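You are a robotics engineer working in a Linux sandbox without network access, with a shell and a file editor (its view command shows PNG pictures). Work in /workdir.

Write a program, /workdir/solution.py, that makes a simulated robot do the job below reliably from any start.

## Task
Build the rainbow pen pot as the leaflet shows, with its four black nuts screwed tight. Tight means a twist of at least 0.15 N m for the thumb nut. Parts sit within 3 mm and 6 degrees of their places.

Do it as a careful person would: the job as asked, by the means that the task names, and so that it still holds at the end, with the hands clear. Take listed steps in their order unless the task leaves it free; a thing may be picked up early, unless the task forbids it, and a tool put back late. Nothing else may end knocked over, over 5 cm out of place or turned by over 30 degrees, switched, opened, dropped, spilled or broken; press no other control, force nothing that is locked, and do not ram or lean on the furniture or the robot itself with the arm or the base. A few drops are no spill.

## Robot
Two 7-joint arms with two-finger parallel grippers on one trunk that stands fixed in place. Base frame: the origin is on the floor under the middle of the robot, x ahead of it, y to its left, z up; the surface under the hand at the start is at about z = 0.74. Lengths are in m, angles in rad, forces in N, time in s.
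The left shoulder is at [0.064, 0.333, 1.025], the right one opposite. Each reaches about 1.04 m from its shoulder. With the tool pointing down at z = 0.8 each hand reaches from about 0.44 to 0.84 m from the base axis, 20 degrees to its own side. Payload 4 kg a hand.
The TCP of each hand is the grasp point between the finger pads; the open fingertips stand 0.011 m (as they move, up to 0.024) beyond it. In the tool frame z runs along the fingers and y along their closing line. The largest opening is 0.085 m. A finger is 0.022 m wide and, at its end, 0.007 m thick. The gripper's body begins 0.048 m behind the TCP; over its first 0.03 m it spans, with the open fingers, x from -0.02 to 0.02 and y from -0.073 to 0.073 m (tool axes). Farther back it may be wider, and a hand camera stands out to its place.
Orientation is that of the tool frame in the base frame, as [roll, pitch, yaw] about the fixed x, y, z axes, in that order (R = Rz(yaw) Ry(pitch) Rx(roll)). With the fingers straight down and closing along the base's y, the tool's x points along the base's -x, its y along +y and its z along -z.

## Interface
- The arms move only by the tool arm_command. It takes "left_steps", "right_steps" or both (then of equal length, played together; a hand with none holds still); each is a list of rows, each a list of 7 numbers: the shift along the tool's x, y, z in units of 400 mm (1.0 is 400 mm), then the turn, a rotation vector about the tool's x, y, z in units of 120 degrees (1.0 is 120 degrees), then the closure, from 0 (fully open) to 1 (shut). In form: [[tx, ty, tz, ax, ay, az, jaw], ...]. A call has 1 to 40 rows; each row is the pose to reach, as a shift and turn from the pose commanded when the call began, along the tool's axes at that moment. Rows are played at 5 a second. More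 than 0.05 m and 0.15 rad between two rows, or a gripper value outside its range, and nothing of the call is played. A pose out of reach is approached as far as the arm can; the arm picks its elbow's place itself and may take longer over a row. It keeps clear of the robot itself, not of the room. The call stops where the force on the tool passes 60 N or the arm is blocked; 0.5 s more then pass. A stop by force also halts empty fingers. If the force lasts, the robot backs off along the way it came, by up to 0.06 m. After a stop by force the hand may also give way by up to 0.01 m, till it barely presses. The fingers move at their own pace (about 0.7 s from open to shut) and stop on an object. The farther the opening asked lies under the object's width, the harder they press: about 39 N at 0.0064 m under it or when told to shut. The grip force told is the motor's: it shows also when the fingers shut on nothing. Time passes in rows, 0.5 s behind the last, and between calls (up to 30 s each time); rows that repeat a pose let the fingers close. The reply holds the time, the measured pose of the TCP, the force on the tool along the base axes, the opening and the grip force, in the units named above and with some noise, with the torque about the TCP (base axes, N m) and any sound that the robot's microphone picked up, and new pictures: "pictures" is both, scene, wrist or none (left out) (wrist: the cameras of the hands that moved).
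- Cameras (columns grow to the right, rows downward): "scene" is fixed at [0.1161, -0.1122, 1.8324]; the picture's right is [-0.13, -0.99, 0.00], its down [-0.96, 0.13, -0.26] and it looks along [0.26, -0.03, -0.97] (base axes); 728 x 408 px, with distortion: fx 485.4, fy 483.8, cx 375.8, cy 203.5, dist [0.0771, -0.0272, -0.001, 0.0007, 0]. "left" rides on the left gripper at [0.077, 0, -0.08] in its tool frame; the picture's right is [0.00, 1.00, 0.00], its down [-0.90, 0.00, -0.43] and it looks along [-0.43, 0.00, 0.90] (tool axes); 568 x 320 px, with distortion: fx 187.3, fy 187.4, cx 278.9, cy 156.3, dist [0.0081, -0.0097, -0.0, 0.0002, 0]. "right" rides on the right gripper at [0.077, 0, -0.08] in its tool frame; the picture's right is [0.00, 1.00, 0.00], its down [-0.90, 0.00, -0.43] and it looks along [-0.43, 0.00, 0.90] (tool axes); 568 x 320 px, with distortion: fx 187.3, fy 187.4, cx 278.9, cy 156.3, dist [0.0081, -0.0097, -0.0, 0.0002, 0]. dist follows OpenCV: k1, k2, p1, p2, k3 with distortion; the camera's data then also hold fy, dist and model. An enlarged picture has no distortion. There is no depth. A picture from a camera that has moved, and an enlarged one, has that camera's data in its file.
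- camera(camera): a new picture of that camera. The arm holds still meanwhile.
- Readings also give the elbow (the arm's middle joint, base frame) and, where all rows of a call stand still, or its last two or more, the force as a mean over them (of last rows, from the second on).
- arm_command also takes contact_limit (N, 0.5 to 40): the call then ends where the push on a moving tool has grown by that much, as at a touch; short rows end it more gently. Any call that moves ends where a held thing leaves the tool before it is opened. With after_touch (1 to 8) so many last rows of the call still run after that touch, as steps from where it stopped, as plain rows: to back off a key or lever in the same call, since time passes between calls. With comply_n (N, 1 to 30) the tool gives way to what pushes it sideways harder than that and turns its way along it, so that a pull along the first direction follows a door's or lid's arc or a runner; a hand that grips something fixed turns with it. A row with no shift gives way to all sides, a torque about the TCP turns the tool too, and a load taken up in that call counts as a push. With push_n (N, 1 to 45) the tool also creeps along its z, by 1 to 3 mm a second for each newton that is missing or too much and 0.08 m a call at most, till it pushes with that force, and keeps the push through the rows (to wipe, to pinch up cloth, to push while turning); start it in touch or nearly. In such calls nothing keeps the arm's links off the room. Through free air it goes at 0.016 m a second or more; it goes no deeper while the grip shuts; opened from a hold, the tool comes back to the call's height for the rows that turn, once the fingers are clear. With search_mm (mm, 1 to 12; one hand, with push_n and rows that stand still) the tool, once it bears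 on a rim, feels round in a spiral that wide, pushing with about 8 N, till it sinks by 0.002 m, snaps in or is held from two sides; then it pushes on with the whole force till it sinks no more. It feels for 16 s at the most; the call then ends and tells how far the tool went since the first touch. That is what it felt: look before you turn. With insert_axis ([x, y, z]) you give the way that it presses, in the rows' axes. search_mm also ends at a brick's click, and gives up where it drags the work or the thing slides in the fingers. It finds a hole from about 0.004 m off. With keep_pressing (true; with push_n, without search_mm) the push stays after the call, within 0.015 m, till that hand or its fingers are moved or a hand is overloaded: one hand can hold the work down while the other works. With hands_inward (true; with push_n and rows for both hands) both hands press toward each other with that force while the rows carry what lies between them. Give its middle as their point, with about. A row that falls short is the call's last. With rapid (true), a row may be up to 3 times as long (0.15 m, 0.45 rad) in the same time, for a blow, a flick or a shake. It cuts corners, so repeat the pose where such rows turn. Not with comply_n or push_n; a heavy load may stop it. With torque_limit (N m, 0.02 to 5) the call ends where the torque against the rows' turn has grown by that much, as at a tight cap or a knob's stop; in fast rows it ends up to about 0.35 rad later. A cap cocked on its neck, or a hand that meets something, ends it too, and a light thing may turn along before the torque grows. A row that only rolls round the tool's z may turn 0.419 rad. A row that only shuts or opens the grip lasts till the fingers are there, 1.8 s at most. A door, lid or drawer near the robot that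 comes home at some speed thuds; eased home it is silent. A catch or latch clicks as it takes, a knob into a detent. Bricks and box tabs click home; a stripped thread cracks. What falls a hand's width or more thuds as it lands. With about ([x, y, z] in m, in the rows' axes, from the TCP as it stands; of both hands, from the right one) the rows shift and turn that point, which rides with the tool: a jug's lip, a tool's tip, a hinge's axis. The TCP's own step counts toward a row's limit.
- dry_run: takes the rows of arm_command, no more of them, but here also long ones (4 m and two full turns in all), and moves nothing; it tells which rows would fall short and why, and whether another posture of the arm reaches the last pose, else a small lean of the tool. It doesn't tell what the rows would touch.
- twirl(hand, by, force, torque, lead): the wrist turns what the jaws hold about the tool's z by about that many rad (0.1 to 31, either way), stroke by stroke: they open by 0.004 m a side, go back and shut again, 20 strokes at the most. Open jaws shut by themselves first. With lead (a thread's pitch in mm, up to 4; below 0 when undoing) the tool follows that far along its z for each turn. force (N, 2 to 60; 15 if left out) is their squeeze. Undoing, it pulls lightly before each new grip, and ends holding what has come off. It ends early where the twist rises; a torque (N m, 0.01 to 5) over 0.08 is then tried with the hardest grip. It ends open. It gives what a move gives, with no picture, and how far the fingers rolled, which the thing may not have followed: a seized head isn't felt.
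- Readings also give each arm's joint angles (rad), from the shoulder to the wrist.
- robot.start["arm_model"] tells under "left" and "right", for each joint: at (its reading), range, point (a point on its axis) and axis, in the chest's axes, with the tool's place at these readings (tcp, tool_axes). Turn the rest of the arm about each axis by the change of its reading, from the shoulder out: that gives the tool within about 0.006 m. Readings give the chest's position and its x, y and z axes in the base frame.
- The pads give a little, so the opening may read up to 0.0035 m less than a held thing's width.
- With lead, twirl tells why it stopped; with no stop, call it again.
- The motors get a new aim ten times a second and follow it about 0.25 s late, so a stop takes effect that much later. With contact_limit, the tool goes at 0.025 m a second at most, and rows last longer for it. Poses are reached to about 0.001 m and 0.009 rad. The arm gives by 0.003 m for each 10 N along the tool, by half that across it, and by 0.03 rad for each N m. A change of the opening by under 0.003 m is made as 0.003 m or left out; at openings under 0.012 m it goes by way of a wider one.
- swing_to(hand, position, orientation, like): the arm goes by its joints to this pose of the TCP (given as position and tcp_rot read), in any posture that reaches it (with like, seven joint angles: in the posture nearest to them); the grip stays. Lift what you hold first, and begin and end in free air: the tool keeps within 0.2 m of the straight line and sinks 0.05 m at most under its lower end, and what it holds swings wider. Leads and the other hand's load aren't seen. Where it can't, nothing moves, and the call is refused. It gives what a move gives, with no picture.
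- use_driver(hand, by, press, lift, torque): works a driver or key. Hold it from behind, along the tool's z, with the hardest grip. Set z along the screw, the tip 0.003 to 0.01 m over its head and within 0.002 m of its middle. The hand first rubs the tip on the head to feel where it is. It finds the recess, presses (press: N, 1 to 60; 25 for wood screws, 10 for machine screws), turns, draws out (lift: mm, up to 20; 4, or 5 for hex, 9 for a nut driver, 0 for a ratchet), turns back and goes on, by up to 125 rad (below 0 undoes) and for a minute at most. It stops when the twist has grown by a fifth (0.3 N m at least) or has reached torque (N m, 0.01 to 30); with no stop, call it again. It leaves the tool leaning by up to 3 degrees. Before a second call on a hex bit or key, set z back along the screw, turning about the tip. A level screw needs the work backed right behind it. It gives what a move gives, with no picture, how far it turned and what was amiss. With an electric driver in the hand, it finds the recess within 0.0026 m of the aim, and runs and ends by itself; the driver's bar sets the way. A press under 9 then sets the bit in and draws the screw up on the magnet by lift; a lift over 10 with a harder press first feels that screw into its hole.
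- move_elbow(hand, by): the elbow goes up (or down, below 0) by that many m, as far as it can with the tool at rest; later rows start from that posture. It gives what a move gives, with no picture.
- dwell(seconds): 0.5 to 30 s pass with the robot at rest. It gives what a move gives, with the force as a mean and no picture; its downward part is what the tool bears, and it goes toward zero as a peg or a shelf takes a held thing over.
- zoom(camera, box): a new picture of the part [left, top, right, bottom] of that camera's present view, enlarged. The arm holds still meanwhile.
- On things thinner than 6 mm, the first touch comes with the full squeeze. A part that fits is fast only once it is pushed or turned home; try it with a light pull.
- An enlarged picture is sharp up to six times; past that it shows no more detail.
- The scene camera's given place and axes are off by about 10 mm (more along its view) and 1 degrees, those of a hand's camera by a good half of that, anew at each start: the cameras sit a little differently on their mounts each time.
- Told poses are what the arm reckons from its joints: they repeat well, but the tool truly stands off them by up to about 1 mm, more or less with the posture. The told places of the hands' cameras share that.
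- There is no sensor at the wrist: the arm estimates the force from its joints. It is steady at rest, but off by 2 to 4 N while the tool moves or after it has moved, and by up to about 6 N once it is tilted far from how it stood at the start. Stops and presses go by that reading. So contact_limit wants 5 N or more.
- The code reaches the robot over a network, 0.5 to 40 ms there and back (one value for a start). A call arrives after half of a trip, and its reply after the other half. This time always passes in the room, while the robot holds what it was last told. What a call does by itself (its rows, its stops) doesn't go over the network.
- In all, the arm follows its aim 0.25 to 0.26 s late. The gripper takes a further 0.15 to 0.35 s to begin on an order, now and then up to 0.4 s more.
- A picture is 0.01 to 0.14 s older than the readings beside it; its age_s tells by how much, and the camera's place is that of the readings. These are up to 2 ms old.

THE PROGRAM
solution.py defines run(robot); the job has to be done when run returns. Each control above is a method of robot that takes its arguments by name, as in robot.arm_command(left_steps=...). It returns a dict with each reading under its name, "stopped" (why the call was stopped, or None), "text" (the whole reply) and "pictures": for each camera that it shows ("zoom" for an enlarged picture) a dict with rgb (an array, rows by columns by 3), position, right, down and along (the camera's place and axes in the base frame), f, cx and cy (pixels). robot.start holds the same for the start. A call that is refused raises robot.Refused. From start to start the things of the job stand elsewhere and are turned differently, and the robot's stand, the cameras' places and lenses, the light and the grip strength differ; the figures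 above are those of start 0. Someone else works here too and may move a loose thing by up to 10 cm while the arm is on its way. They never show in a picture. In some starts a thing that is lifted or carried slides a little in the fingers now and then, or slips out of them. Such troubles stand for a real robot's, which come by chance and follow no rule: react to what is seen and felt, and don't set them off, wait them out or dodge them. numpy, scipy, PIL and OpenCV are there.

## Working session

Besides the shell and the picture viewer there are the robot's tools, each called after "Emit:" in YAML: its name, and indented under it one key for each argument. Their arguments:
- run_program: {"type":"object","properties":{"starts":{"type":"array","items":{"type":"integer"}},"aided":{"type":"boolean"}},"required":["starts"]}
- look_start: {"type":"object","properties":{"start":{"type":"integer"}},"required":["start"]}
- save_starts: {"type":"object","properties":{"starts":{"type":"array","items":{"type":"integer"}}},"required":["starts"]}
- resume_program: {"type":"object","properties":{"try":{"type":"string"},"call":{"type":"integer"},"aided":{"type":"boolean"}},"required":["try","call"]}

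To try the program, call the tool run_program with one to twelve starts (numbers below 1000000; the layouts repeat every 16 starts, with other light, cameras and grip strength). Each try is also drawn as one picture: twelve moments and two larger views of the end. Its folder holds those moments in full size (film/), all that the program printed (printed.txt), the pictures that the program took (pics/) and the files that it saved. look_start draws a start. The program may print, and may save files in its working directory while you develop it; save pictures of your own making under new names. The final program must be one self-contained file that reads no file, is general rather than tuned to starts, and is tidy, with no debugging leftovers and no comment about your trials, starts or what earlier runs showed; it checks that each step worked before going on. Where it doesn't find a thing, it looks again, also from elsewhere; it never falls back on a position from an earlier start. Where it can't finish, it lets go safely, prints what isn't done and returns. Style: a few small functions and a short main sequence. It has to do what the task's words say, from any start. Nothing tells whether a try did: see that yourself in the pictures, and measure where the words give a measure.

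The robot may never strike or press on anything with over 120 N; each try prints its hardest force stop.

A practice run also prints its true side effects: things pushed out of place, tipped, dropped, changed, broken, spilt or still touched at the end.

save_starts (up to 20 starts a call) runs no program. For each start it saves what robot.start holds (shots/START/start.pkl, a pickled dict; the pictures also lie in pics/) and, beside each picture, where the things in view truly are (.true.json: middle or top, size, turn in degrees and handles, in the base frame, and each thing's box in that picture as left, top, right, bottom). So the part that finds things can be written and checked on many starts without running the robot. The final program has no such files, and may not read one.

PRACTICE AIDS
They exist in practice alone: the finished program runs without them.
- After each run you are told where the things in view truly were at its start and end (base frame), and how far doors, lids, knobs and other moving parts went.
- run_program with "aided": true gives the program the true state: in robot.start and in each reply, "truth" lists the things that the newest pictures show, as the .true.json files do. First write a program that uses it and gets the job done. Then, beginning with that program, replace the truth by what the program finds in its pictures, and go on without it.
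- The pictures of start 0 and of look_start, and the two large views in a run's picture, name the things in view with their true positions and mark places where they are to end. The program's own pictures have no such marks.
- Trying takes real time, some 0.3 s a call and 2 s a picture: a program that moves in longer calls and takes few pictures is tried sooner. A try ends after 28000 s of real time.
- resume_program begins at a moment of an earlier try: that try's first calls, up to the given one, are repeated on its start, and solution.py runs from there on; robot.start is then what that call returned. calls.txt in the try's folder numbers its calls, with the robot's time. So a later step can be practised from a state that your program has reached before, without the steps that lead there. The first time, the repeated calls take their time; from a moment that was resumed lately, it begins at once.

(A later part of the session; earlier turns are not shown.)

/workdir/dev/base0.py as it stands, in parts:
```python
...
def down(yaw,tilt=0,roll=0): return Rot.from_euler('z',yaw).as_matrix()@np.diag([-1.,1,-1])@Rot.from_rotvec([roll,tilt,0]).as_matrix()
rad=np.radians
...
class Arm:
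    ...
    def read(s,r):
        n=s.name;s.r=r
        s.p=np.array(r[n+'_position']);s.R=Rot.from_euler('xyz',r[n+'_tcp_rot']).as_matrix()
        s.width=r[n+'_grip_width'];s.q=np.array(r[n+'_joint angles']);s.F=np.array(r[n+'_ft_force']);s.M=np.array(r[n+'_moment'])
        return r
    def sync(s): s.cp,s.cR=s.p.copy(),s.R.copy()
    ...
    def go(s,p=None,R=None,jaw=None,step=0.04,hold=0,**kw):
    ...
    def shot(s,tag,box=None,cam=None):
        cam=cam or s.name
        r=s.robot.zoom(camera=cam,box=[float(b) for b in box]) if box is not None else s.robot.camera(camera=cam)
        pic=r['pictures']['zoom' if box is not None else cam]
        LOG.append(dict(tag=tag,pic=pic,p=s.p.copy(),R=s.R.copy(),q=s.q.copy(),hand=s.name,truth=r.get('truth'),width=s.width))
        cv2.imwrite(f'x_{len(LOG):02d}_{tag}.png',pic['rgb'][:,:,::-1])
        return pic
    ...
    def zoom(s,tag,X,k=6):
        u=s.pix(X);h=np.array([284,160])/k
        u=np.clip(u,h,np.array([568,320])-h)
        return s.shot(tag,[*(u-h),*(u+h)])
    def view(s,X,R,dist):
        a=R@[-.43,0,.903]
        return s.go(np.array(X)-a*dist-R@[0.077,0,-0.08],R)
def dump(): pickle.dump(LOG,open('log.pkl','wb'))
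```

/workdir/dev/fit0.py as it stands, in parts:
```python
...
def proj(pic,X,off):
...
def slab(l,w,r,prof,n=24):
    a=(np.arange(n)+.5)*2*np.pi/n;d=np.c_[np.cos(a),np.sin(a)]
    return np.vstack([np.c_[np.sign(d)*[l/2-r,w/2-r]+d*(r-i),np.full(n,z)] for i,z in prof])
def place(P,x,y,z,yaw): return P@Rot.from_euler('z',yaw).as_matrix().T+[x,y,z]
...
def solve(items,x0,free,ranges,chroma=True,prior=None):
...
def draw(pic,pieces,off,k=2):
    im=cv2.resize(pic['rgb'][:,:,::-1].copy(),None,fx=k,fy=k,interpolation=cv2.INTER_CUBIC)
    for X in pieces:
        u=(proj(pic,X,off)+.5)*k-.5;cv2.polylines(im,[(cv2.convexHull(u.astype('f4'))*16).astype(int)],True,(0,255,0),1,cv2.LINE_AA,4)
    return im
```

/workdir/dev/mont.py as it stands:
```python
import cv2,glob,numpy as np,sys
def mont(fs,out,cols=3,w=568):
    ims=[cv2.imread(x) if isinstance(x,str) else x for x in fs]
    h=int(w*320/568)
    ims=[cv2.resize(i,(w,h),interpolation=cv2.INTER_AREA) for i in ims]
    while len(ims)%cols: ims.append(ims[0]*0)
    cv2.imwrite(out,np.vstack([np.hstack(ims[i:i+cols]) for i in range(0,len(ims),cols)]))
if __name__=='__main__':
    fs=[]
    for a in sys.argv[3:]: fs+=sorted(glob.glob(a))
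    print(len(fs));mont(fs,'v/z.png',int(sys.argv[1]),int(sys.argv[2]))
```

View /workdir/v/z.png

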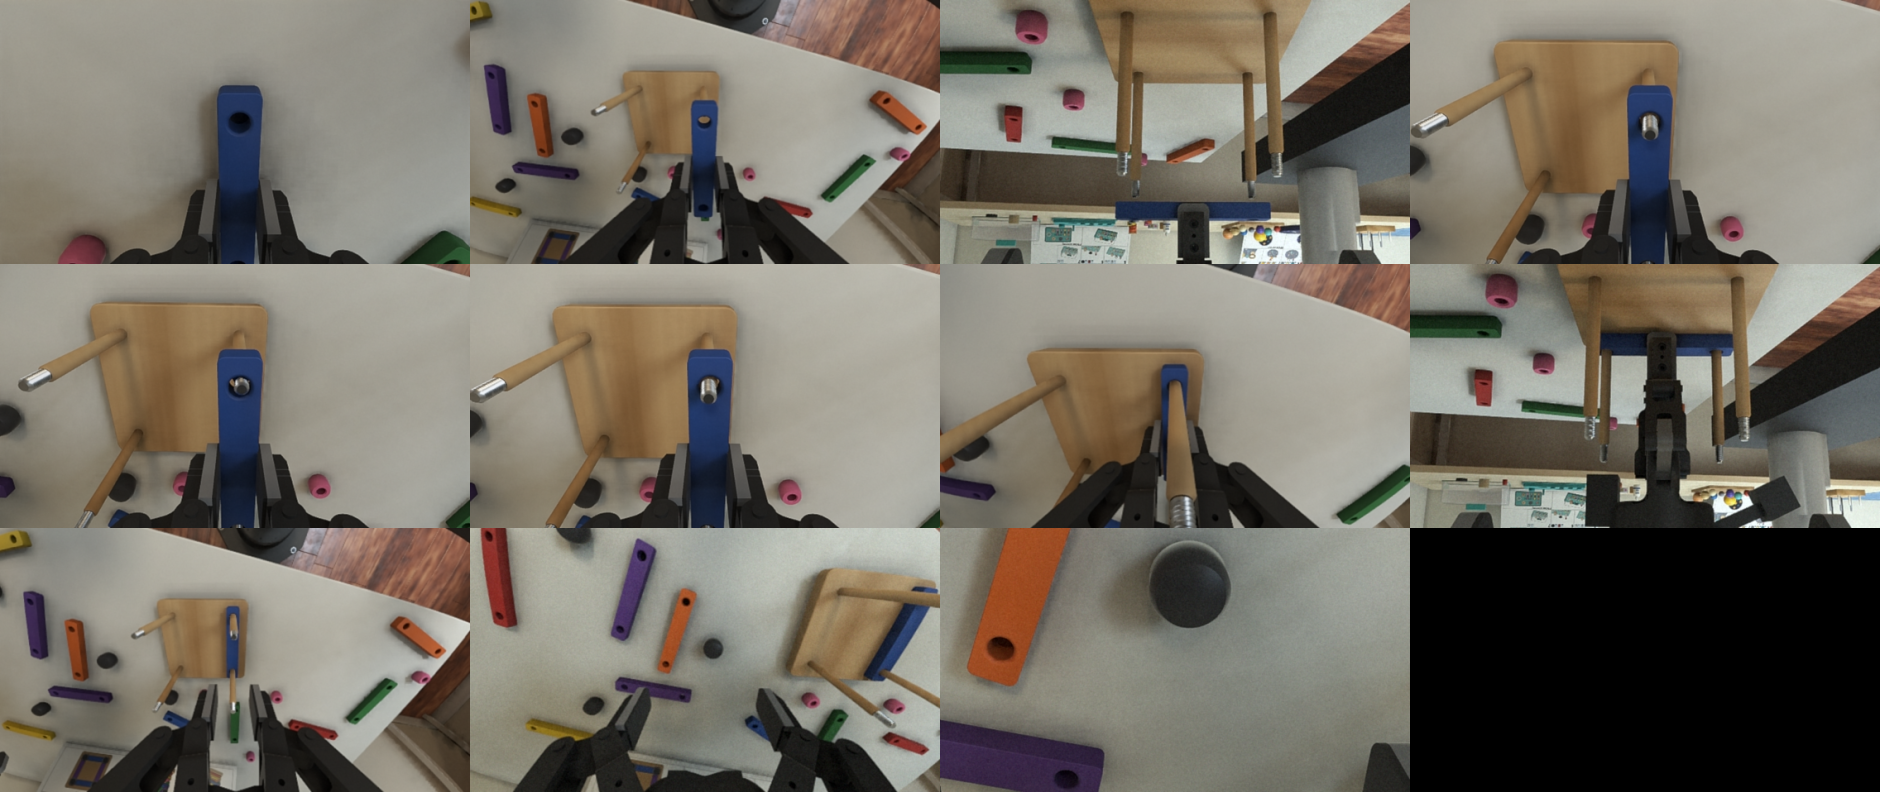

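```bash
cd /workdir/dev; cat > g4.py <<'E'
from fit0 import *
from mont import mont
np.set_printoptions(suppress=True,linewidth=150)
L=pickle.load(open('../runs/004_start15/log.pkl','rb'))
off=np.load('x.npy')[:6]
T=[l['pic'] for l in L if l['tag']=='tip']
def back(p,u,z):
    d=p['along']+p['right']*(u[0]-p['cx'])/p['f']+p['down']*(u[1]-p['cy'])/p['f'];return p['position']+d*(z-p['position'][2])/d[2]
def nut(x):
    r,h,i1,h1,i2,h2=x[9:15]
    return place(slab(2*r,2*r,r,[(i1,0),(0,h1),(0,h-h2),(i2,h)],48),x[6],x[7],x[8],0)
X=back(T[7],[(1633-1520)*1.495,(790-642)*1.495],.748);print(X)
x=np.r_[off,X[:2],.7395,.012,.016,.001,.001,.002,.002]
ims=[];it=[]
for l in L:
    u=proj(l['pic'],X[None],off)[0]
    if 20<u[0]<548 and 20<u[1]<300 and l['hand']=='left' and l['tag'] in('tip','base'): it.append((l['pic'],nut))
print(len(it))
x,e=solve(it,x,[6,7],[20,12,8,5],False)
x,e=solve(it,x,[6,7,9,10,11,12,13,14],[6,5,4,3,3],False);print(np.round(x*1e3,2),e)
for p,f in it:
    u=(proj(p,X[None],off)[0]*3).astype(int);im=cv2.copyMakeBorder(draw(p,[nut(x)],off,3),300,300,300,300,0);ims.append(im[u[1]+100:u[1]+500,u[0]+100:u[0]+500])
cv2.imwrite('../v/z.png',cv2.convertScaleAbs(np.hstack(ims[:5]),alpha=1.6))
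E
python3 g4.py
```

```text
[ 0.54724621 -0.14158453  0.748     ]
5
[  -2.29   -5.77   -6.45    0.54   -2.01   -5.68  547.75 -148.62  739.5    12.86   19.31    2.39    4.45    1.88    5.02] 0.40556825895826126
```

View /workdir/v/z.png

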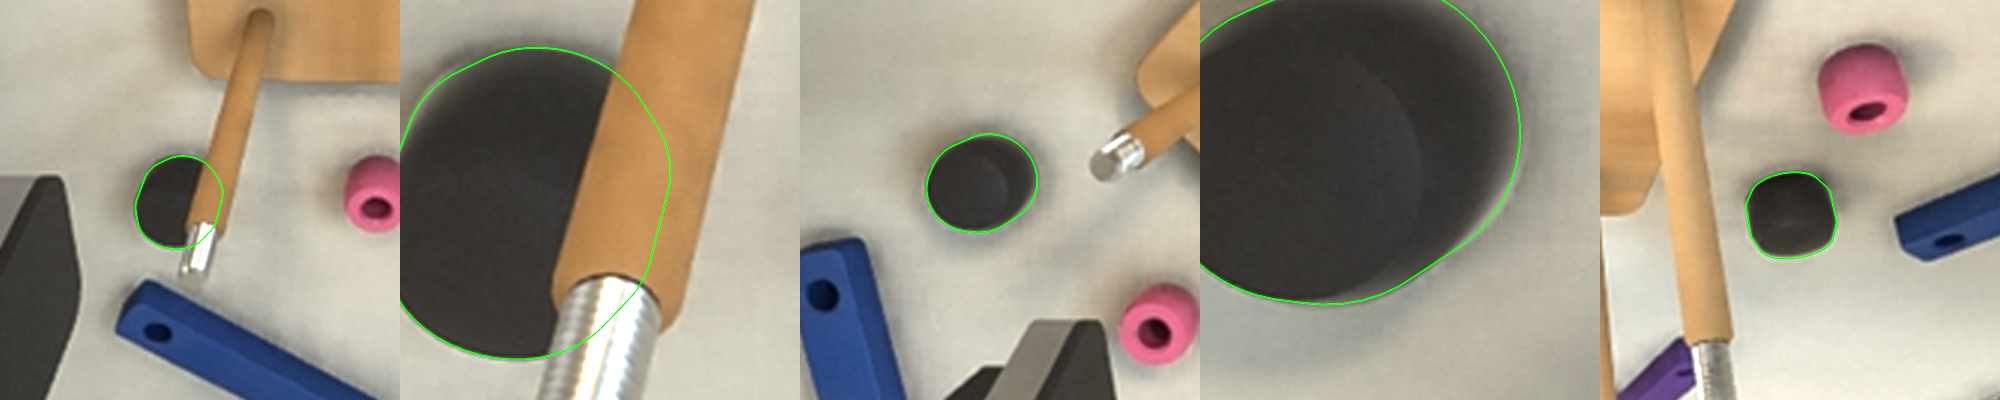

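```bash
cd /workdir; cat > dev/e4.py <<'E'
def brief(r,h='left'):
    print('  >>',' | '.join(l for l in r['text'].split('\n') if not l.startswith(('right_' if h=='left' else 'left_','chest')) and 'elbow' not in l))
def run(robot):
    L,Rr=Arm(robot,'left'),Arm(robot,'right')
    N=np.array([0.5478,-0.1486,0.766])
    B=np.array([0.4187,-0.1033,0]);by=0.2277;Rz=Rot.from_euler('z',by).as_matrix()
    P=B+Rz@[-0.043,-0.043,0]
    y=1.2
    L.verbose=False
    L.go(N+[0,0,0.15],down(y),jaw=0.45);L.go(N,hold=1);L.shot('pre');brief(L.go(jaw=1.0,hold=1))
    L.zoom('held',L.p-[0,0,0.015],6)
    L.go(N+[0,0,0.15])
    L.go(P+[0,0,0.90],down(y),hold=1)
    Rr.view(P+[0,0,0.87],down(rad(90),-1.0),0.2)
    Rr.zoom('side',P+[0,0,0.875],6)
    L.shot('above');L.zoom('above',L.p-[0,0,0.02],5)
    L.verbose=True
    L.go(P+[0,0,0.886],hold=1)
    brief(L.go(P+[0,0,0.86],contact_limit=5,step=0.002))
    Rr.zoom('side',P+[0,0,0.865],6)
    for k in range(3):
        r=L.read(robot.twirl(hand='left',by=20.0,lead=1.0,torque=0.2));brief(r);L.sync()
        Rr.zoom('side',P+[0,0,0.865],6)
    L.jaw=0.5
    L.go(L.p+[0,0,0.06]);L.shot('after')
    dump()
E
cat dev/base0.py dev/e4.py > solution.py
```

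```text
(no output)
```

Emit:
run_program:
  starts: [15]

```text
start 15: the program ran to its end; ended at 198 s after 22 calls; force stops 0; side effects: none; picture: runs/006_start15/film.png
truly, at the start (base frame, m): pot base middle [0.418, -0.104, 0.798], turned -167.0 degrees; drilled stick middle [0.486, -0.519, 0.746], turned 178.0 degrees; drilled stick middle [0.568, 0.158, 0.746], turned 84.0 degrees; drilled stick middle [0.49, -0.311, 0.746], turned -4.0 degrees; drilled stick middle [0.335, 0.23, 0.746], turned -106.0 degrees; drilled stick middle [0.73, -0.466, 0.746], turned 87.0 degrees; drilled stick middle [0.349, -0.409, 0.746], turned 106.0 degrees; barrel bead middle [0.397, 0.284, 0.748], turned -123.0 degrees; barrel bead middle [0.5, 0.047, 0.748], turned -141.0 degrees; barrel bead middle [0.688, 0.051, 0.748], turned -30.0 degrees; barrel bead middle [0.529, -0.089, 0.748], turned 27.0 degrees; drilled stick middle [0.471, 0.231, 0.746], turned 171.0 degrees; drilled stick middle [0.591, -0.013, 0.746], turned -167.0 degrees; drilled stick middle [0.621, -0.108, 0.746], turned -113.0 degrees; drilled stick middle [0.431, 0.114, 0.746], turned 21.0 degrees; drilled stick middle [0.46, -0.37, 0.746], turned -10.0 degrees
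truly, at the end (base frame, m): pot base middle [0.412, -0.208, 0.798], turned 70.0 degrees; drilled stick middle [0.486, -0.519, 0.746], turned 178.0 degrees; drilled stick middle [0.568, 0.158, 0.746], turned 84.0 degrees; drilled stick middle [0.49, -0.311, 0.746], turned -4.0 degrees; drilled stick middle [0.335, 0.23, 0.746], turned -106.0 degrees; drilled stick middle [0.73, -0.466, 0.746], turned 87.0 degrees; drilled stick middle [0.349, -0.409, 0.746], turned 106.0 degrees; barrel bead middle [0.5, 0.047, 0.748], turned -141.0 degrees; barrel bead middle [0.688, 0.051, 0.748], turned -30.0 degrees; barrel bead middle [0.531, -0.088, 0.748], turned 29.0 degrees; drilled stick middle [0.471, 0.231, 0.746], turned 171.0 degrees; drilled stick middle [0.591, -0.013, 0.746], turned -167.0 degrees; drilled stick middle [0.621, -0.108, 0.746], turned -113.0 degrees; drilled stick middle [0.431, 0.114, 0.746], turned 21.0 degrees; drilled stick middle [0.46, -0.37, 0.746], turned -10.0 degrees; drilled stick middle [0.585, -0.321, 0.746], turned -85.0 degrees
, -0.1489, 0.7663] | left_tcp_rot: [3.14, 0.0, -1.943] | left_ft_force: [0.6, 0.1, -0.6] | left_mean force: [0.57, 0.04, -0.71] | left_moment: [0.2, 0.12, 0.01] | left_grip_width: 0.026 | left_grasp_force: 43.2 | left_joint angles: [0.75, 1.185, -0.077, 0.738, 0.075, 1.222, 1.138] | left joints allow a turn about the tool's z of: [2.094, -4.538]
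r t 11.8 to [ 0.3865 -0.2444  0.9168] e [-0.1 -0.2 -0.4] [ 2 -6  4] w 0.0852 F [-3.3  0.1 -1.9] 
l t 12.8 to [ 0.3865 -0.1549  0.886 ] e [-0.2  0.1 -0.2] [ 1  1 -1] w 0.026 F [-0.2  0.1 -0.5] 
l t 14.8 to [ 0.3865 -0.1549  0.86  ] e [-0.2 -0.3 17.9] [ 1  1 -1] w 0.026 F [-0.4  0.6  0.8] stopped in row 8 (left hand): the force on the tool changed by as much as was asked; the commanded pose now lies on the row's line, as far along as the tool got
  >> time: 14.8 | left_position: [0.3863, -0.1552, 0.8779] | left_tcp_rot: [3.14, 0.0, -1.943] | left_ft_force: [-0.4, 0.6, 0.8] | left_moment: [0.01, -0.17, 0.1] | left_grip_width: 0.026 | left_grasp_force: 43.1 | left_joint angles: [0.935, 0.798, -0.08, 1.208, 0.061, 1.14, 0.923] | left joints allow a turn about the tool's z of: [2.618, -4.538] | stopped in row 8 (left hand): the force on the tool changed by as much as was asked; the commanded pose now lies on the row's line, as far along as the tool got
  >> time: 77.2 | left_position: [0.3853, -0.1529, 0.8758] | left_tcp_rot: [-3.14, 0.0, 2.066] | left_ft_force: [-0.5, 0.0, 0.2] | left_mean force: [-0.66, -0.19, 0.13] | left_moment: [0.25, -0.31, 0.13] | left_grip_width: 0.0388 | left_grasp_force: 0.0 | left_joint angles: [0.604, 0.941, -0.826, 1.206, 0.67, 1.264, 2.81] | fingers rolled: 14.835 | strokes: 6
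  >> time: 137.3 | left_position: [0.3852, -0.1531, 0.8746] | left_tcp_rot: [3.132, -0.003, 2.062] | left_ft_force: [0.6, -0.2, 0.7] | left_mean force: [0.49, -0.35, 0.56] | left_moment: [0.21, 0.02, 0.06] | left_grip_width: 0.0388 | left_grasp_force: 0.0 | left_joint angles: [0.599, 0.956, -0.86, 1.203, 0.712, 1.285, 2.789] | fingers rolled: 12.566 | strokes: 5
  >> time: 197.3 | left_position: [0.3859, -0.1517, 0.8733] | left_tcp_rot: [3.136, -0.01, 2.054] | left_ft_force: [-0.5, 0.3, 0.3] | left_mean force: [-0.38, 0.43, 0.34] | left_moment: [0.21, -0.16, 0.14] | left_grip_width: 0.0388 | left_grasp_force: 0.1 | left_joint angles: [0.592, 0.965, -0.873, 1.199, 0.719, 1.293, 2.796] | fingers rolled: 12.566 | strokes: 5
l t 198.2 to [ 0.3859 -0.1517  0.9333] e [-0.1 -0.6  0.6] [-1  0  0] w 0.0428 F [-0.7 -0.2 -1.2]
```

```bash
cd /workdir; python3 dev/mont.py 4 470 'runs/006_start15/x_*.png'
```

```text
10
```

View /workdir/v/z.png

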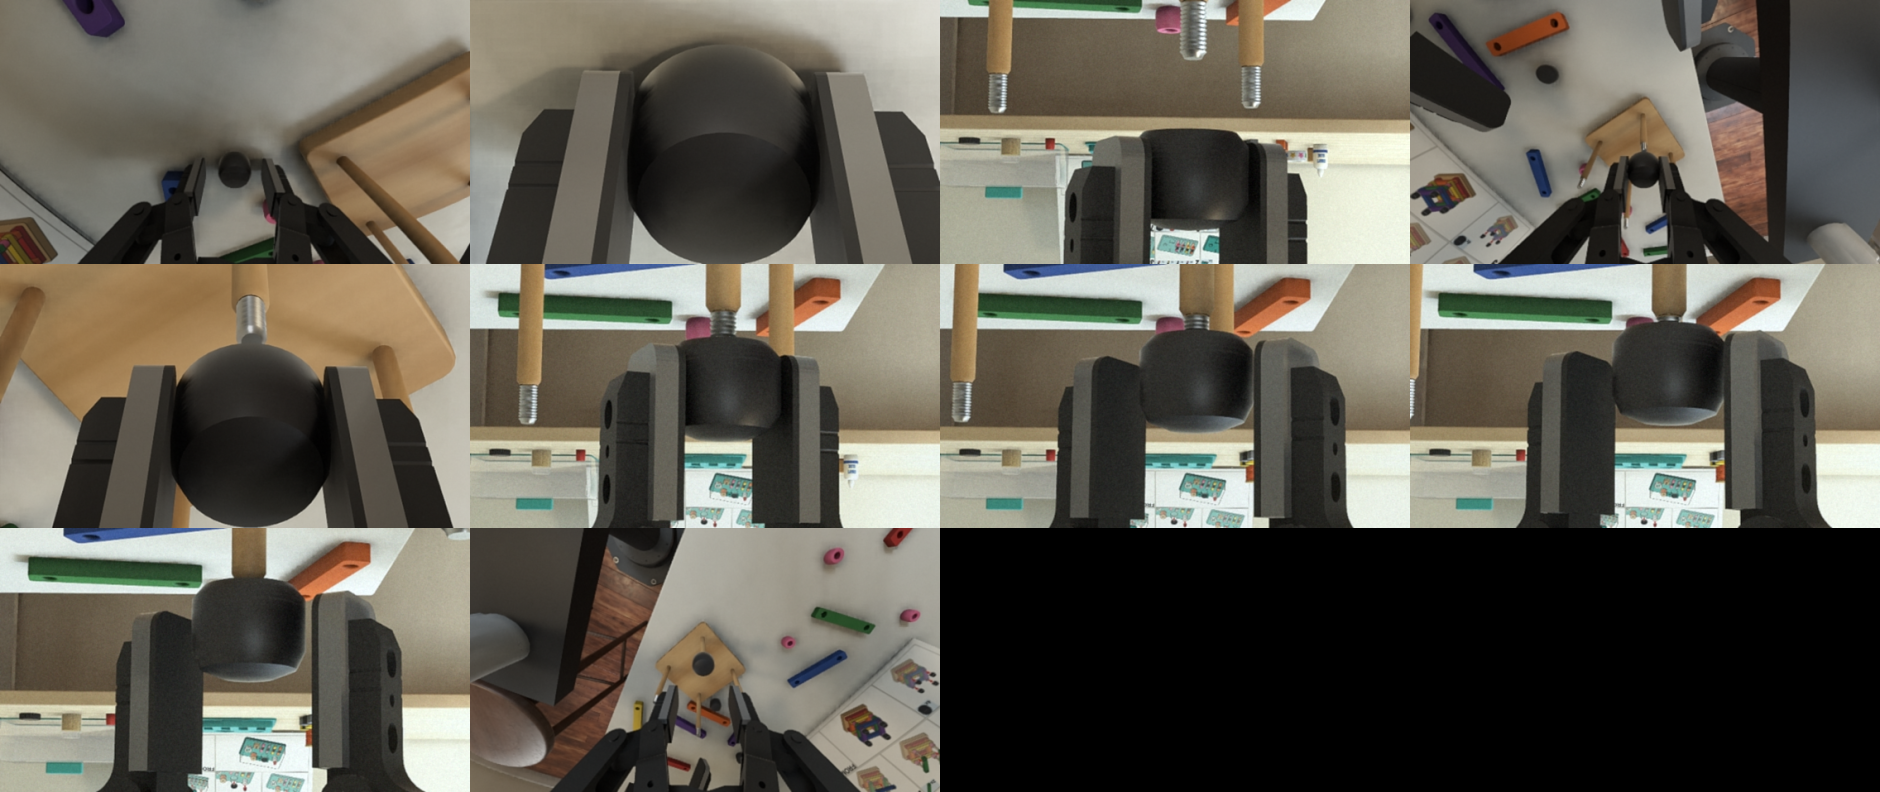

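```bash
cd /workdir; cat runs/006_start15/calls.txt | tr '\n' ';'; cat > dev/e5.py <<'E'
def turn(A,ang,rate,dz=0,lead=0.001,**kw):
    n=int(np.ceil(abs(ang)/rate))
    rows=[[0,0,(dz+lead*ang*k/n/6.283)/0.4,0,0,ang*k/n/rad(120),A.jaw] for k in range(1,n+1)]
    R0=A.R.copy();q0=A.q[6]
    r=A.read(A.robot.arm_command(**{A.name+'_steps':rows},**kw))
    if r['stopped']: A.sync()
    else:
        A.cp=A.cp+A.cR[:,2]*(dz+lead*ang/6.283);A.cR=A.cR@Rot.from_rotvec([0,0,ang]).as_matrix()
    print('t',r['time'],'dq7 %.3f'%(A.q[6]-q0),'q3 %.2f'%A.q[2],'p',np.round(A.p*1e3,1),'lag',np.round(Rot.from_matrix(A.cR@A.R.T).as_rotvec()*1e3).astype(int),'F',A.F,'M',A.M,(r['stopped'] or '')[:90])
    return r
def run(robot):
    L,Rr=Arm(robot,'left'),Arm(robot,'right')
    L.jaw=1.0;L.verbose=False
    P=np.array([0.3865,-0.1549,0.8779]);y=1.2
    L.go(P,down(y));L.go(jaw=0.58,hold=2)
    total=0
    turn(L,-2.9,0.41,lead=0)
    for k in range(8):
        z=P[2]-total/6.283*0.001
        L.go(np.r_[P[:2],z],down(y+2.9));L.go(jaw=1.0,hold=1)
        L.go(np.r_[P[:2],z-(0.002 if k==0 else 0.007)],hold=1);print('stroke',k,L.F,L.M,L.p)
        r=turn(L,4.0,0.4 if k<5 else 0.12,torque_limit=0.2)
        if r['stopped']: break
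        total+=4
        L.go(np.r_[P[:2],z-0.0006]);L.go(jaw=0.58,hold=1)
        turn(L,-4.0,0.41,lead=0)
    Rr.zoom('side',P-[0,0,0.012],6)
    L.go(np.r_[P[:2],z-0.007],hold=1);print(L.F,L.M)
    for k in range(14): turn(L,0.04,0.1)
    L.go(np.r_[P[:2],z]);L.go(jaw=0.5,hold=2)
    L.go(L.p+[0,0,0.06]);L.shot('after')
    dump()
E
cat dev/base0.py dev/e5.py > solution.py
```

```text
1 2.3 s arm_command;2 3.9 s arm_command;3 3.9 s camera;4 5.4 s arm_command;5 5.4 s zoom;6 6.9 s arm_command;7 8.6 s arm_command;8 11.8 s arm_command;9 11.8 s zoom;10 11.8 s camera;11 11.8 s zoom;12 12.8 s arm_command;13 14.8 s arm_command;14 14.9 s zoom;15 77.2 s twirl;16 77.3 s zoom;17 137.3 s twirl;18 137.3 s zoom;19 197.3 s twirl;20 197.3 s zoom;21 198.2 s arm_command;22 198.2 s camera;
```

Emit:
resume_program:
  try: "006_start15"
  call: 14

```text
start 15: the program ran to its end; ended at 41 s after 27 calls; force stops 0; side effects: none; picture: runs/007_start15/film.png
truly, at the start (base frame, m): pot base middle [0.418, -0.104, 0.798], turned -167.0 degrees; drilled stick middle [0.486, -0.519, 0.746], turned 178.0 degrees; drilled stick middle [0.568, 0.158, 0.746], turned 84.0 degrees; drilled stick middle [0.49, -0.311, 0.746], turned -4.0 degrees; drilled stick middle [0.335, 0.23, 0.746], turned -106.0 degrees; drilled stick middle [0.73, -0.466, 0.746], turned 87.0 degrees; drilled stick middle [0.349, -0.409, 0.746], turned 106.0 degrees; barrel bead middle [0.397, 0.284, 0.748], turned -123.0 degrees; barrel bead middle [0.5, 0.047, 0.748], turned -141.0 degrees; barrel bead middle [0.688, 0.051, 0.748], turned -30.0 degrees; barrel bead middle [0.529, -0.089, 0.748], turned 27.0 degrees; drilled stick middle [0.471, 0.231, 0.746], turned 171.0 degrees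; drilled stick middle [0.591, -0.013, 0.746], turned -167.0 degrees; drilled stick middle [0.621, -0.108, 0.746], turned -113.0 degrees; drilled stick middle [0.431, 0.114, 0.746], turned 21.0 degrees; drilled stick middle [0.46, -0.37, 0.746], turned -10.0 degrees
truly, at the end (base frame, m): pot base middle [0.42, -0.103, 0.798], turned -168.0 degrees; drilled stick middle [0.486, -0.519, 0.746], turned 178.0 degrees; drilled stick middle [0.568, 0.158, 0.746], turned 84.0 degrees; drilled stick middle [0.49, -0.311, 0.746], turned -4.0 degrees; drilled stick middle [0.335, 0.23, 0.746], turned -106.0 degrees; drilled stick middle [0.73, -0.466, 0.746], turned 87.0 degrees; drilled stick middle [0.349, -0.409, 0.746], turned 106.0 degrees; barrel bead middle [0.397, 0.284, 0.748], turned -123.0 degrees; barrel bead middle [0.5, 0.047, 0.748], turned -141.0 degrees; barrel bead middle [0.688, 0.051, 0.748], turned -30.0 degrees; barrel bead middle [0.529, -0.089, 0.748], turned 27.0 degrees; drilled stick middle [0.471, 0.231, 0.746], turned 171.0 degrees; drilled stick middle [0.591, -0.013, 0.746], turned -167.0 degrees; drilled stick middle [0.621, -0.108, 0.746], turned -113.0 degrees; drilled stick middle [0.431, 0.114, 0.746], turned 21.0 degrees; drilled stick middle [0.46, -0.37, 0.746], turned -10.0 degrees
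t 20.3 dq7 -2.314 q3 1.11 p [ 386.6 -155.1  878.4] lag [ 3  1 -9] F [ 0.2  0.7 -0.5] M [-0.04 -0.02  0.03] 
stroke 0 [-1.4  0.6  2.7] [ 0.07 -0.15  0.08] [ 0.3863 -0.1548  0.8783]
t 26.4 dq7 2.198 q3 -0.51 p [ 385.3 -156.4  877.7] lag [0 0 0] F [0.9 0.2 0.2] M [-0.04 -0.19  0.17] stopped in row 9 (left hand): the torque grew by the amount asked; the commanded pose is n
[-1.3  0.3 10.3] [ 0.15 -0.08  0.2 ]
t 28.1 dq7 0.028 q3 -0.52 p [ 384.9 -156.3  877.6] lag [ 5  0 -4] F [-1.7  0.2  9.8] M [ 0.17 -0.1   0.19] 
t 28.8 dq7 0.035 q3 -0.53 p [ 384.8 -156.4  877.6] lag [ 1  0 -3] F [-2.4  0.   9.3] M [ 0.11 -0.13  0.15] 
t 29.5 dq7 0.037 q3 -0.54 p [ 384.8 -156.3  877.6] lag [ 2  2 -2] F [-2.8  0.1  8.7] M [ 0.07 -0.15  0.24] 
t 30.2 dq7 0.036 q3 -0.55 p [ 384.7 -156.2  877.5] lag [5 2 2] F [-2.1 -0.9  9.6] M [ 0.31 -0.18  0.13] 
t 31.0 dq7 0.032 q3 -0.55 p [ 384.6 -156.3  877.5] lag [ 1  2 -3] F [-2.4  1.2 10.1] M [ 0.19 -0.14  0.21] 
t 31.9 dq7 0.037 q3 -0.56 p [ 384.6 -156.2  877.4] lag [ 2  3 -1] F [-2.7  1.2 10.3] M [ 0.03 -0.27  0.12] 
t 32.6 dq7 0.038 q3 -0.57 p [ 384.6 -156.1  877.4] lag [2 1 1] F [-3.7  2.6 10.7] M [ 0.2  -0.13  0.13] 
t 33.3 dq7 0.037 q3 -0.58 p [ 384.6 -156.2  877.4] lag [ 0 -1  3] F [-3.6  3.7 10.5] M [ 0.13 -0.13  0.13] 
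t 34.0 dq7 0.033 q3 -0.59 p [ 384.5 -156.   877.4] lag [ 1  1 -1] F [-3.5  3.6  9.8] M [ 0.13 -0.19  0.12] 
t 34.8 dq7 0.035 q3 -0.60 p [ 384.5 -156.1  877.4] lag [ 2  1 -2] F [-3.5  3.2 10.4] M [ 0.2  -0.13  0.16] 
t 35.5 dq7 0.036 q3 -0.61 p [ 384.4 -155.9  877.4] lag [2 0 0] F [-4.6  1.4  9.4] M [ 0.33 -0.32  0.14] 
t 36.2 dq7 0.035 q3 -0.62 p [ 384.5 -156.2  877.4] lag [-1 -1 -2] F [-5.4  3.1 11.9] M [ 0.22 -0.39  0.1 ] 
t 36.9 dq7 0.039 q3 -0.63 p [ 384.4 -155.8  877.3] lag [ 1 -1  2] F [-3.7  1.6 10.9] M [ 0.21 -0.1   0.11] 
t 37.6 dq7 0.031 q3 -0.64 p [ 384.4 -155.8  877.3] lag [ 2 -1 -2] F [-2.5  2.8  9.3] M [ 0.03 -0.06  0.04]
```

```bash
cd /workdir; python3 - <<'E'
s=open('dev/e5.py').read()
s=s[:s.index('def run')]+'''
def run(robot):
    L,Rr=Arm(robot,'left'),Arm(robot,'right')
    L.jaw=1.0;L.verbose=False
    P=np.array([0.3865,-0.1549,0.8779]);y=1.2
    L.go(P,down(y));L.go(jaw=0.58,hold=2)
    total=0
    turn(L,-2.9,0.3,lead=0)
    for k in range(11):
        z=P[2]-total/6.283*0.001
        L.go(np.r_[P[:2],z],down(y+2.9));L.go(jaw=1.0,hold=1)
        L.go(np.r_[P[:2],z-(0.003 if k<7 else 0.012)],hold=1);print('stroke',k,total,L.F,L.M,L.p)
        if k<8: r=turn(L,4.0,0.25)
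        else:
            for j in range(20):
                r=turn(L,0.2,0.1)
                if 'sound' in r['text'] or 'crack' in r['text']: print(r['text'][-200:])
        total+=4
        L.go(np.r_[P[:2],z-0.0006]);L.go(jaw=0.58,hold=1)
        turn(L,-4.0,0.41,lead=0)
    Rr.zoom('side',P-[0,0,0.012],6)
    L.go(L.p+[0,0,0.06]);L.shot('after')
    dump()
'''
open('dev/e6.py','w').write(s)
E
cat dev/base0.py dev/e6.py > solution.py
```

```text
(no output)
```

Emit:
resume_program:
  try: "006_start15"
  call: 14

```text
start 15: the program ran to its end; ended at 214 s after 140 calls; force stops 0; side effects: none; picture: runs/008_start15/film.png
truly, at the start (base frame, m): pot base middle [0.418, -0.104, 0.798], turned -167.0 degrees; drilled stick middle [0.486, -0.519, 0.746], turned 178.0 degrees; drilled stick middle [0.568, 0.158, 0.746], turned 84.0 degrees; drilled stick middle [0.49, -0.311, 0.746], turned -4.0 degrees; drilled stick middle [0.335, 0.23, 0.746], turned -106.0 degrees; drilled stick middle [0.73, -0.466, 0.746], turned 87.0 degrees; drilled stick middle [0.349, -0.409, 0.746], turned 106.0 degrees; barrel bead middle [0.397, 0.284, 0.748], turned -123.0 degrees; barrel bead middle [0.5, 0.047, 0.748], turned -141.0 degrees; barrel bead middle [0.688, 0.051, 0.748], turned -30.0 degrees; barrel bead middle [0.529, -0.089, 0.748], turned 27.0 degrees; drilled stick middle [0.471, 0.231, 0.746], turned 171.0 degrees; drilled stick middle [0.591, -0.013, 0.746], turned -167.0 degrees; drilled stick middle [0.621, -0.108, 0.746], turned -113.0 degrees; drilled stick middle [0.431, 0.114, 0.746], turned 21.0 degrees; drilled stick middle [0.46, -0.37, 0.746], turned -10.0 degrees
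truly, at the end (base frame, m): pot base middle [0.374, -0.11, 0.798], turned -72.0 degrees; drilled stick middle [0.486, -0.519, 0.746], turned 178.0 degrees; drilled stick middle [0.568, 0.158, 0.746], turned 84.0 degrees; drilled stick middle [0.49, -0.311, 0.746], turned -4.0 degrees; drilled stick middle [0.335, 0.23, 0.746], turned -106.0 degrees; drilled stick middle [0.73, -0.466, 0.746], turned 87.0 degrees; drilled stick middle [0.349, -0.409, 0.746], turned 106.0 degrees; barrel bead middle [0.397, 0.284, 0.748], turned -123.0 degrees; barrel bead middle [0.5, 0.047, 0.748], turned -141.0 degrees; barrel bead middle [0.688, 0.051, 0.748], turned -30.0 degrees; barrel bead middle [0.532, -0.09, 0.748], turned 34.0 degrees; drilled stick middle [0.471, 0.231, 0.746], turned 171.0 degrees; drilled stick middle [0.591, -0.013, 0.746], turned -167.0 degrees; drilled stick middle [0.621, -0.108, 0.746], turned -113.0 degrees; drilled stick middle [0.431, 0.114, 0.746], turned 21.0 degrees; drilled stick middle [0.46, -0.37, 0.746], turned -10.0 degrees
7.1 -155.2  861.6] lag [3 2 2] F [ 0.7 -0.4  3. ] M [ 0.27 -0.1   0.05] 
t 183.1 dq7 -3.606 q3 1.27 p [ 386.1 -155.   873.2] lag [-1  6 -4] F [-0.8 -0.3 -1.4] M [ 0.19 -0.14  0.02] 
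stroke 10 40 [-4.   3.7 17.1] [0.22 0.09 0.04] [ 0.3866 -0.1547  0.8724]
t 187.1 dq7 0.185 q3 1.22 p [ 387.3 -155.4  868.4] lag [ 5  3 -1] F [-0.6 -0.7  9.8] M [ 0.12 -0.11 -0.12] 
t 188.0 dq7 0.185 q3 1.20 p [ 388.2 -155.7  867.1] lag [ 3  6 -6] F [ 0.9 -0.8  7.5] M [0.19 0.15 0.21] 
t 189.0 dq7 0.186 q3 1.16 p [ 387.9 -156.4  866.1] lag [ 5  4 -5] F [ 0.  -1.7  6.2] M [ 0.32 -0.02  0.06] 
t 189.9 dq7 0.180 q3 1.11 p [ 387.5 -156.4  865.5] lag [ 4  8 -6] F [ 0.6 -1.7  6.7] M [0.46 0.07 0.31] 
t 190.8 dq7 0.199 q3 1.09 p [ 387.1 -156.   864.8] lag [6 2 0] F [-0.5 -1.2  6.1] M [ 0.31 -0.11  0.17] 
t 191.7 dq7 0.176 q3 1.04 p [ 386.4 -156.1  864.4] lag [ 5  4 -5] F [-1.2 -1.2  4.9] M [ 0.32 -0.12  0.02] 
t 192.6 dq7 0.191 q3 1.02 p [ 387.3 -155.7  863.7] lag [ 5  3 -6] F [-1.3 -0.7  6.2] M [ 0.26 -0.03  0.25] 
t 193.6 dq7 0.179 q3 0.97 p [ 386.8 -155.4  863.2] lag [ 4  3 -3] F [-0.2 -0.5  2.6] M [ 0.12 -0.26  0.1 ] 
t 194.5 dq7 0.194 q3 0.95 p [ 387.  -155.3  862.7] lag [6 7 1] F [-1.3 -2.2  3.4] M [ 0.43 -0.22  0.08] 
t 195.4 dq7 0.175 q3 0.90 p [ 386.6 -155.   862.3] lag [2 5 0] F [-0.1  0.3  1.9] M [ 0.29 -0.17  0.02] 
t 196.3 dq7 0.174 q3 0.84 p [ 386.2 -155.5  862.1] lag [3 7 1] F [-1.2 -2.   2.2] M [ 0.18 -0.34  0.08] 
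t 197.2 dq7 0.178 q3 0.81 p [ 386.5 -155.5  861.8] lag [-1  6 -6] F [-1.5 -0.6  2.7] M [ 0.16 -0.1   0.  ] 
t 198.2 dq7 0.182 q3 0.76 p [ 387.  -154.6  861.7] lag [ 0 -4  1] F [-2.5 -1.   0. ] M [ 0.06 -0.26 -0.06] 
t 199.1 dq7 0.179 q3 0.73 p [ 386.6 -154.8  861.3] lag [-2  2 -2] F [-1.2  0.3 -0.7] M [ 0.03 -0.31 -0.09] 
t 200.0 dq7 0.170 q3 0.67 p [ 386.7 -155.1  861.1] lag [-2  5 -3] F [-1.  -0.6  0.7] M [ 0.15 -0.26  0.08] 
t 200.9 dq7 0.186 q3 0.64 p [ 387.2 -154.9  861. ] lag [-2  4  1] F [-0.7  1.2  0. ] M [-0.06 -0.08  0.04] 
t 201.8 dq7 0.171 q3 0.58 p [ 386.8 -154.9  860.7] lag [0 5 0] F [-0.7  1.1 -0.7] M [ 0.19 -0.12  0.2 ] 
t 203.5 dq7 0.182 q3 0.55 p [ 386.5 -154.8  860.9] lag [3 7 0] F [-0.8  0.1 -1.4] M [ 0.11 -0.29  0.2 ] 
t 204.5 dq7 0.171 q3 0.48 p [ 387.7 -154.3  861.7] lag [ 3  1 -2] F [ 0.2  0.5 -1.2] M [-0.05 -0.21 -0.04] 
t 205.4 dq7 0.175 q3 0.44 p [ 385.7 -155.5  861.6] lag [ 4  2 -1] F [-2.8 -1.  -1.6] M [ 0.16 -0.21 -0.02] 
t 212.6 dq7 -3.596 q3 1.32 p [ 386.6 -154.6  873.1] lag [-1  5  0] F [-0.6 -1.2  0.3] M [ 0.31 -0.18  0.19]
```

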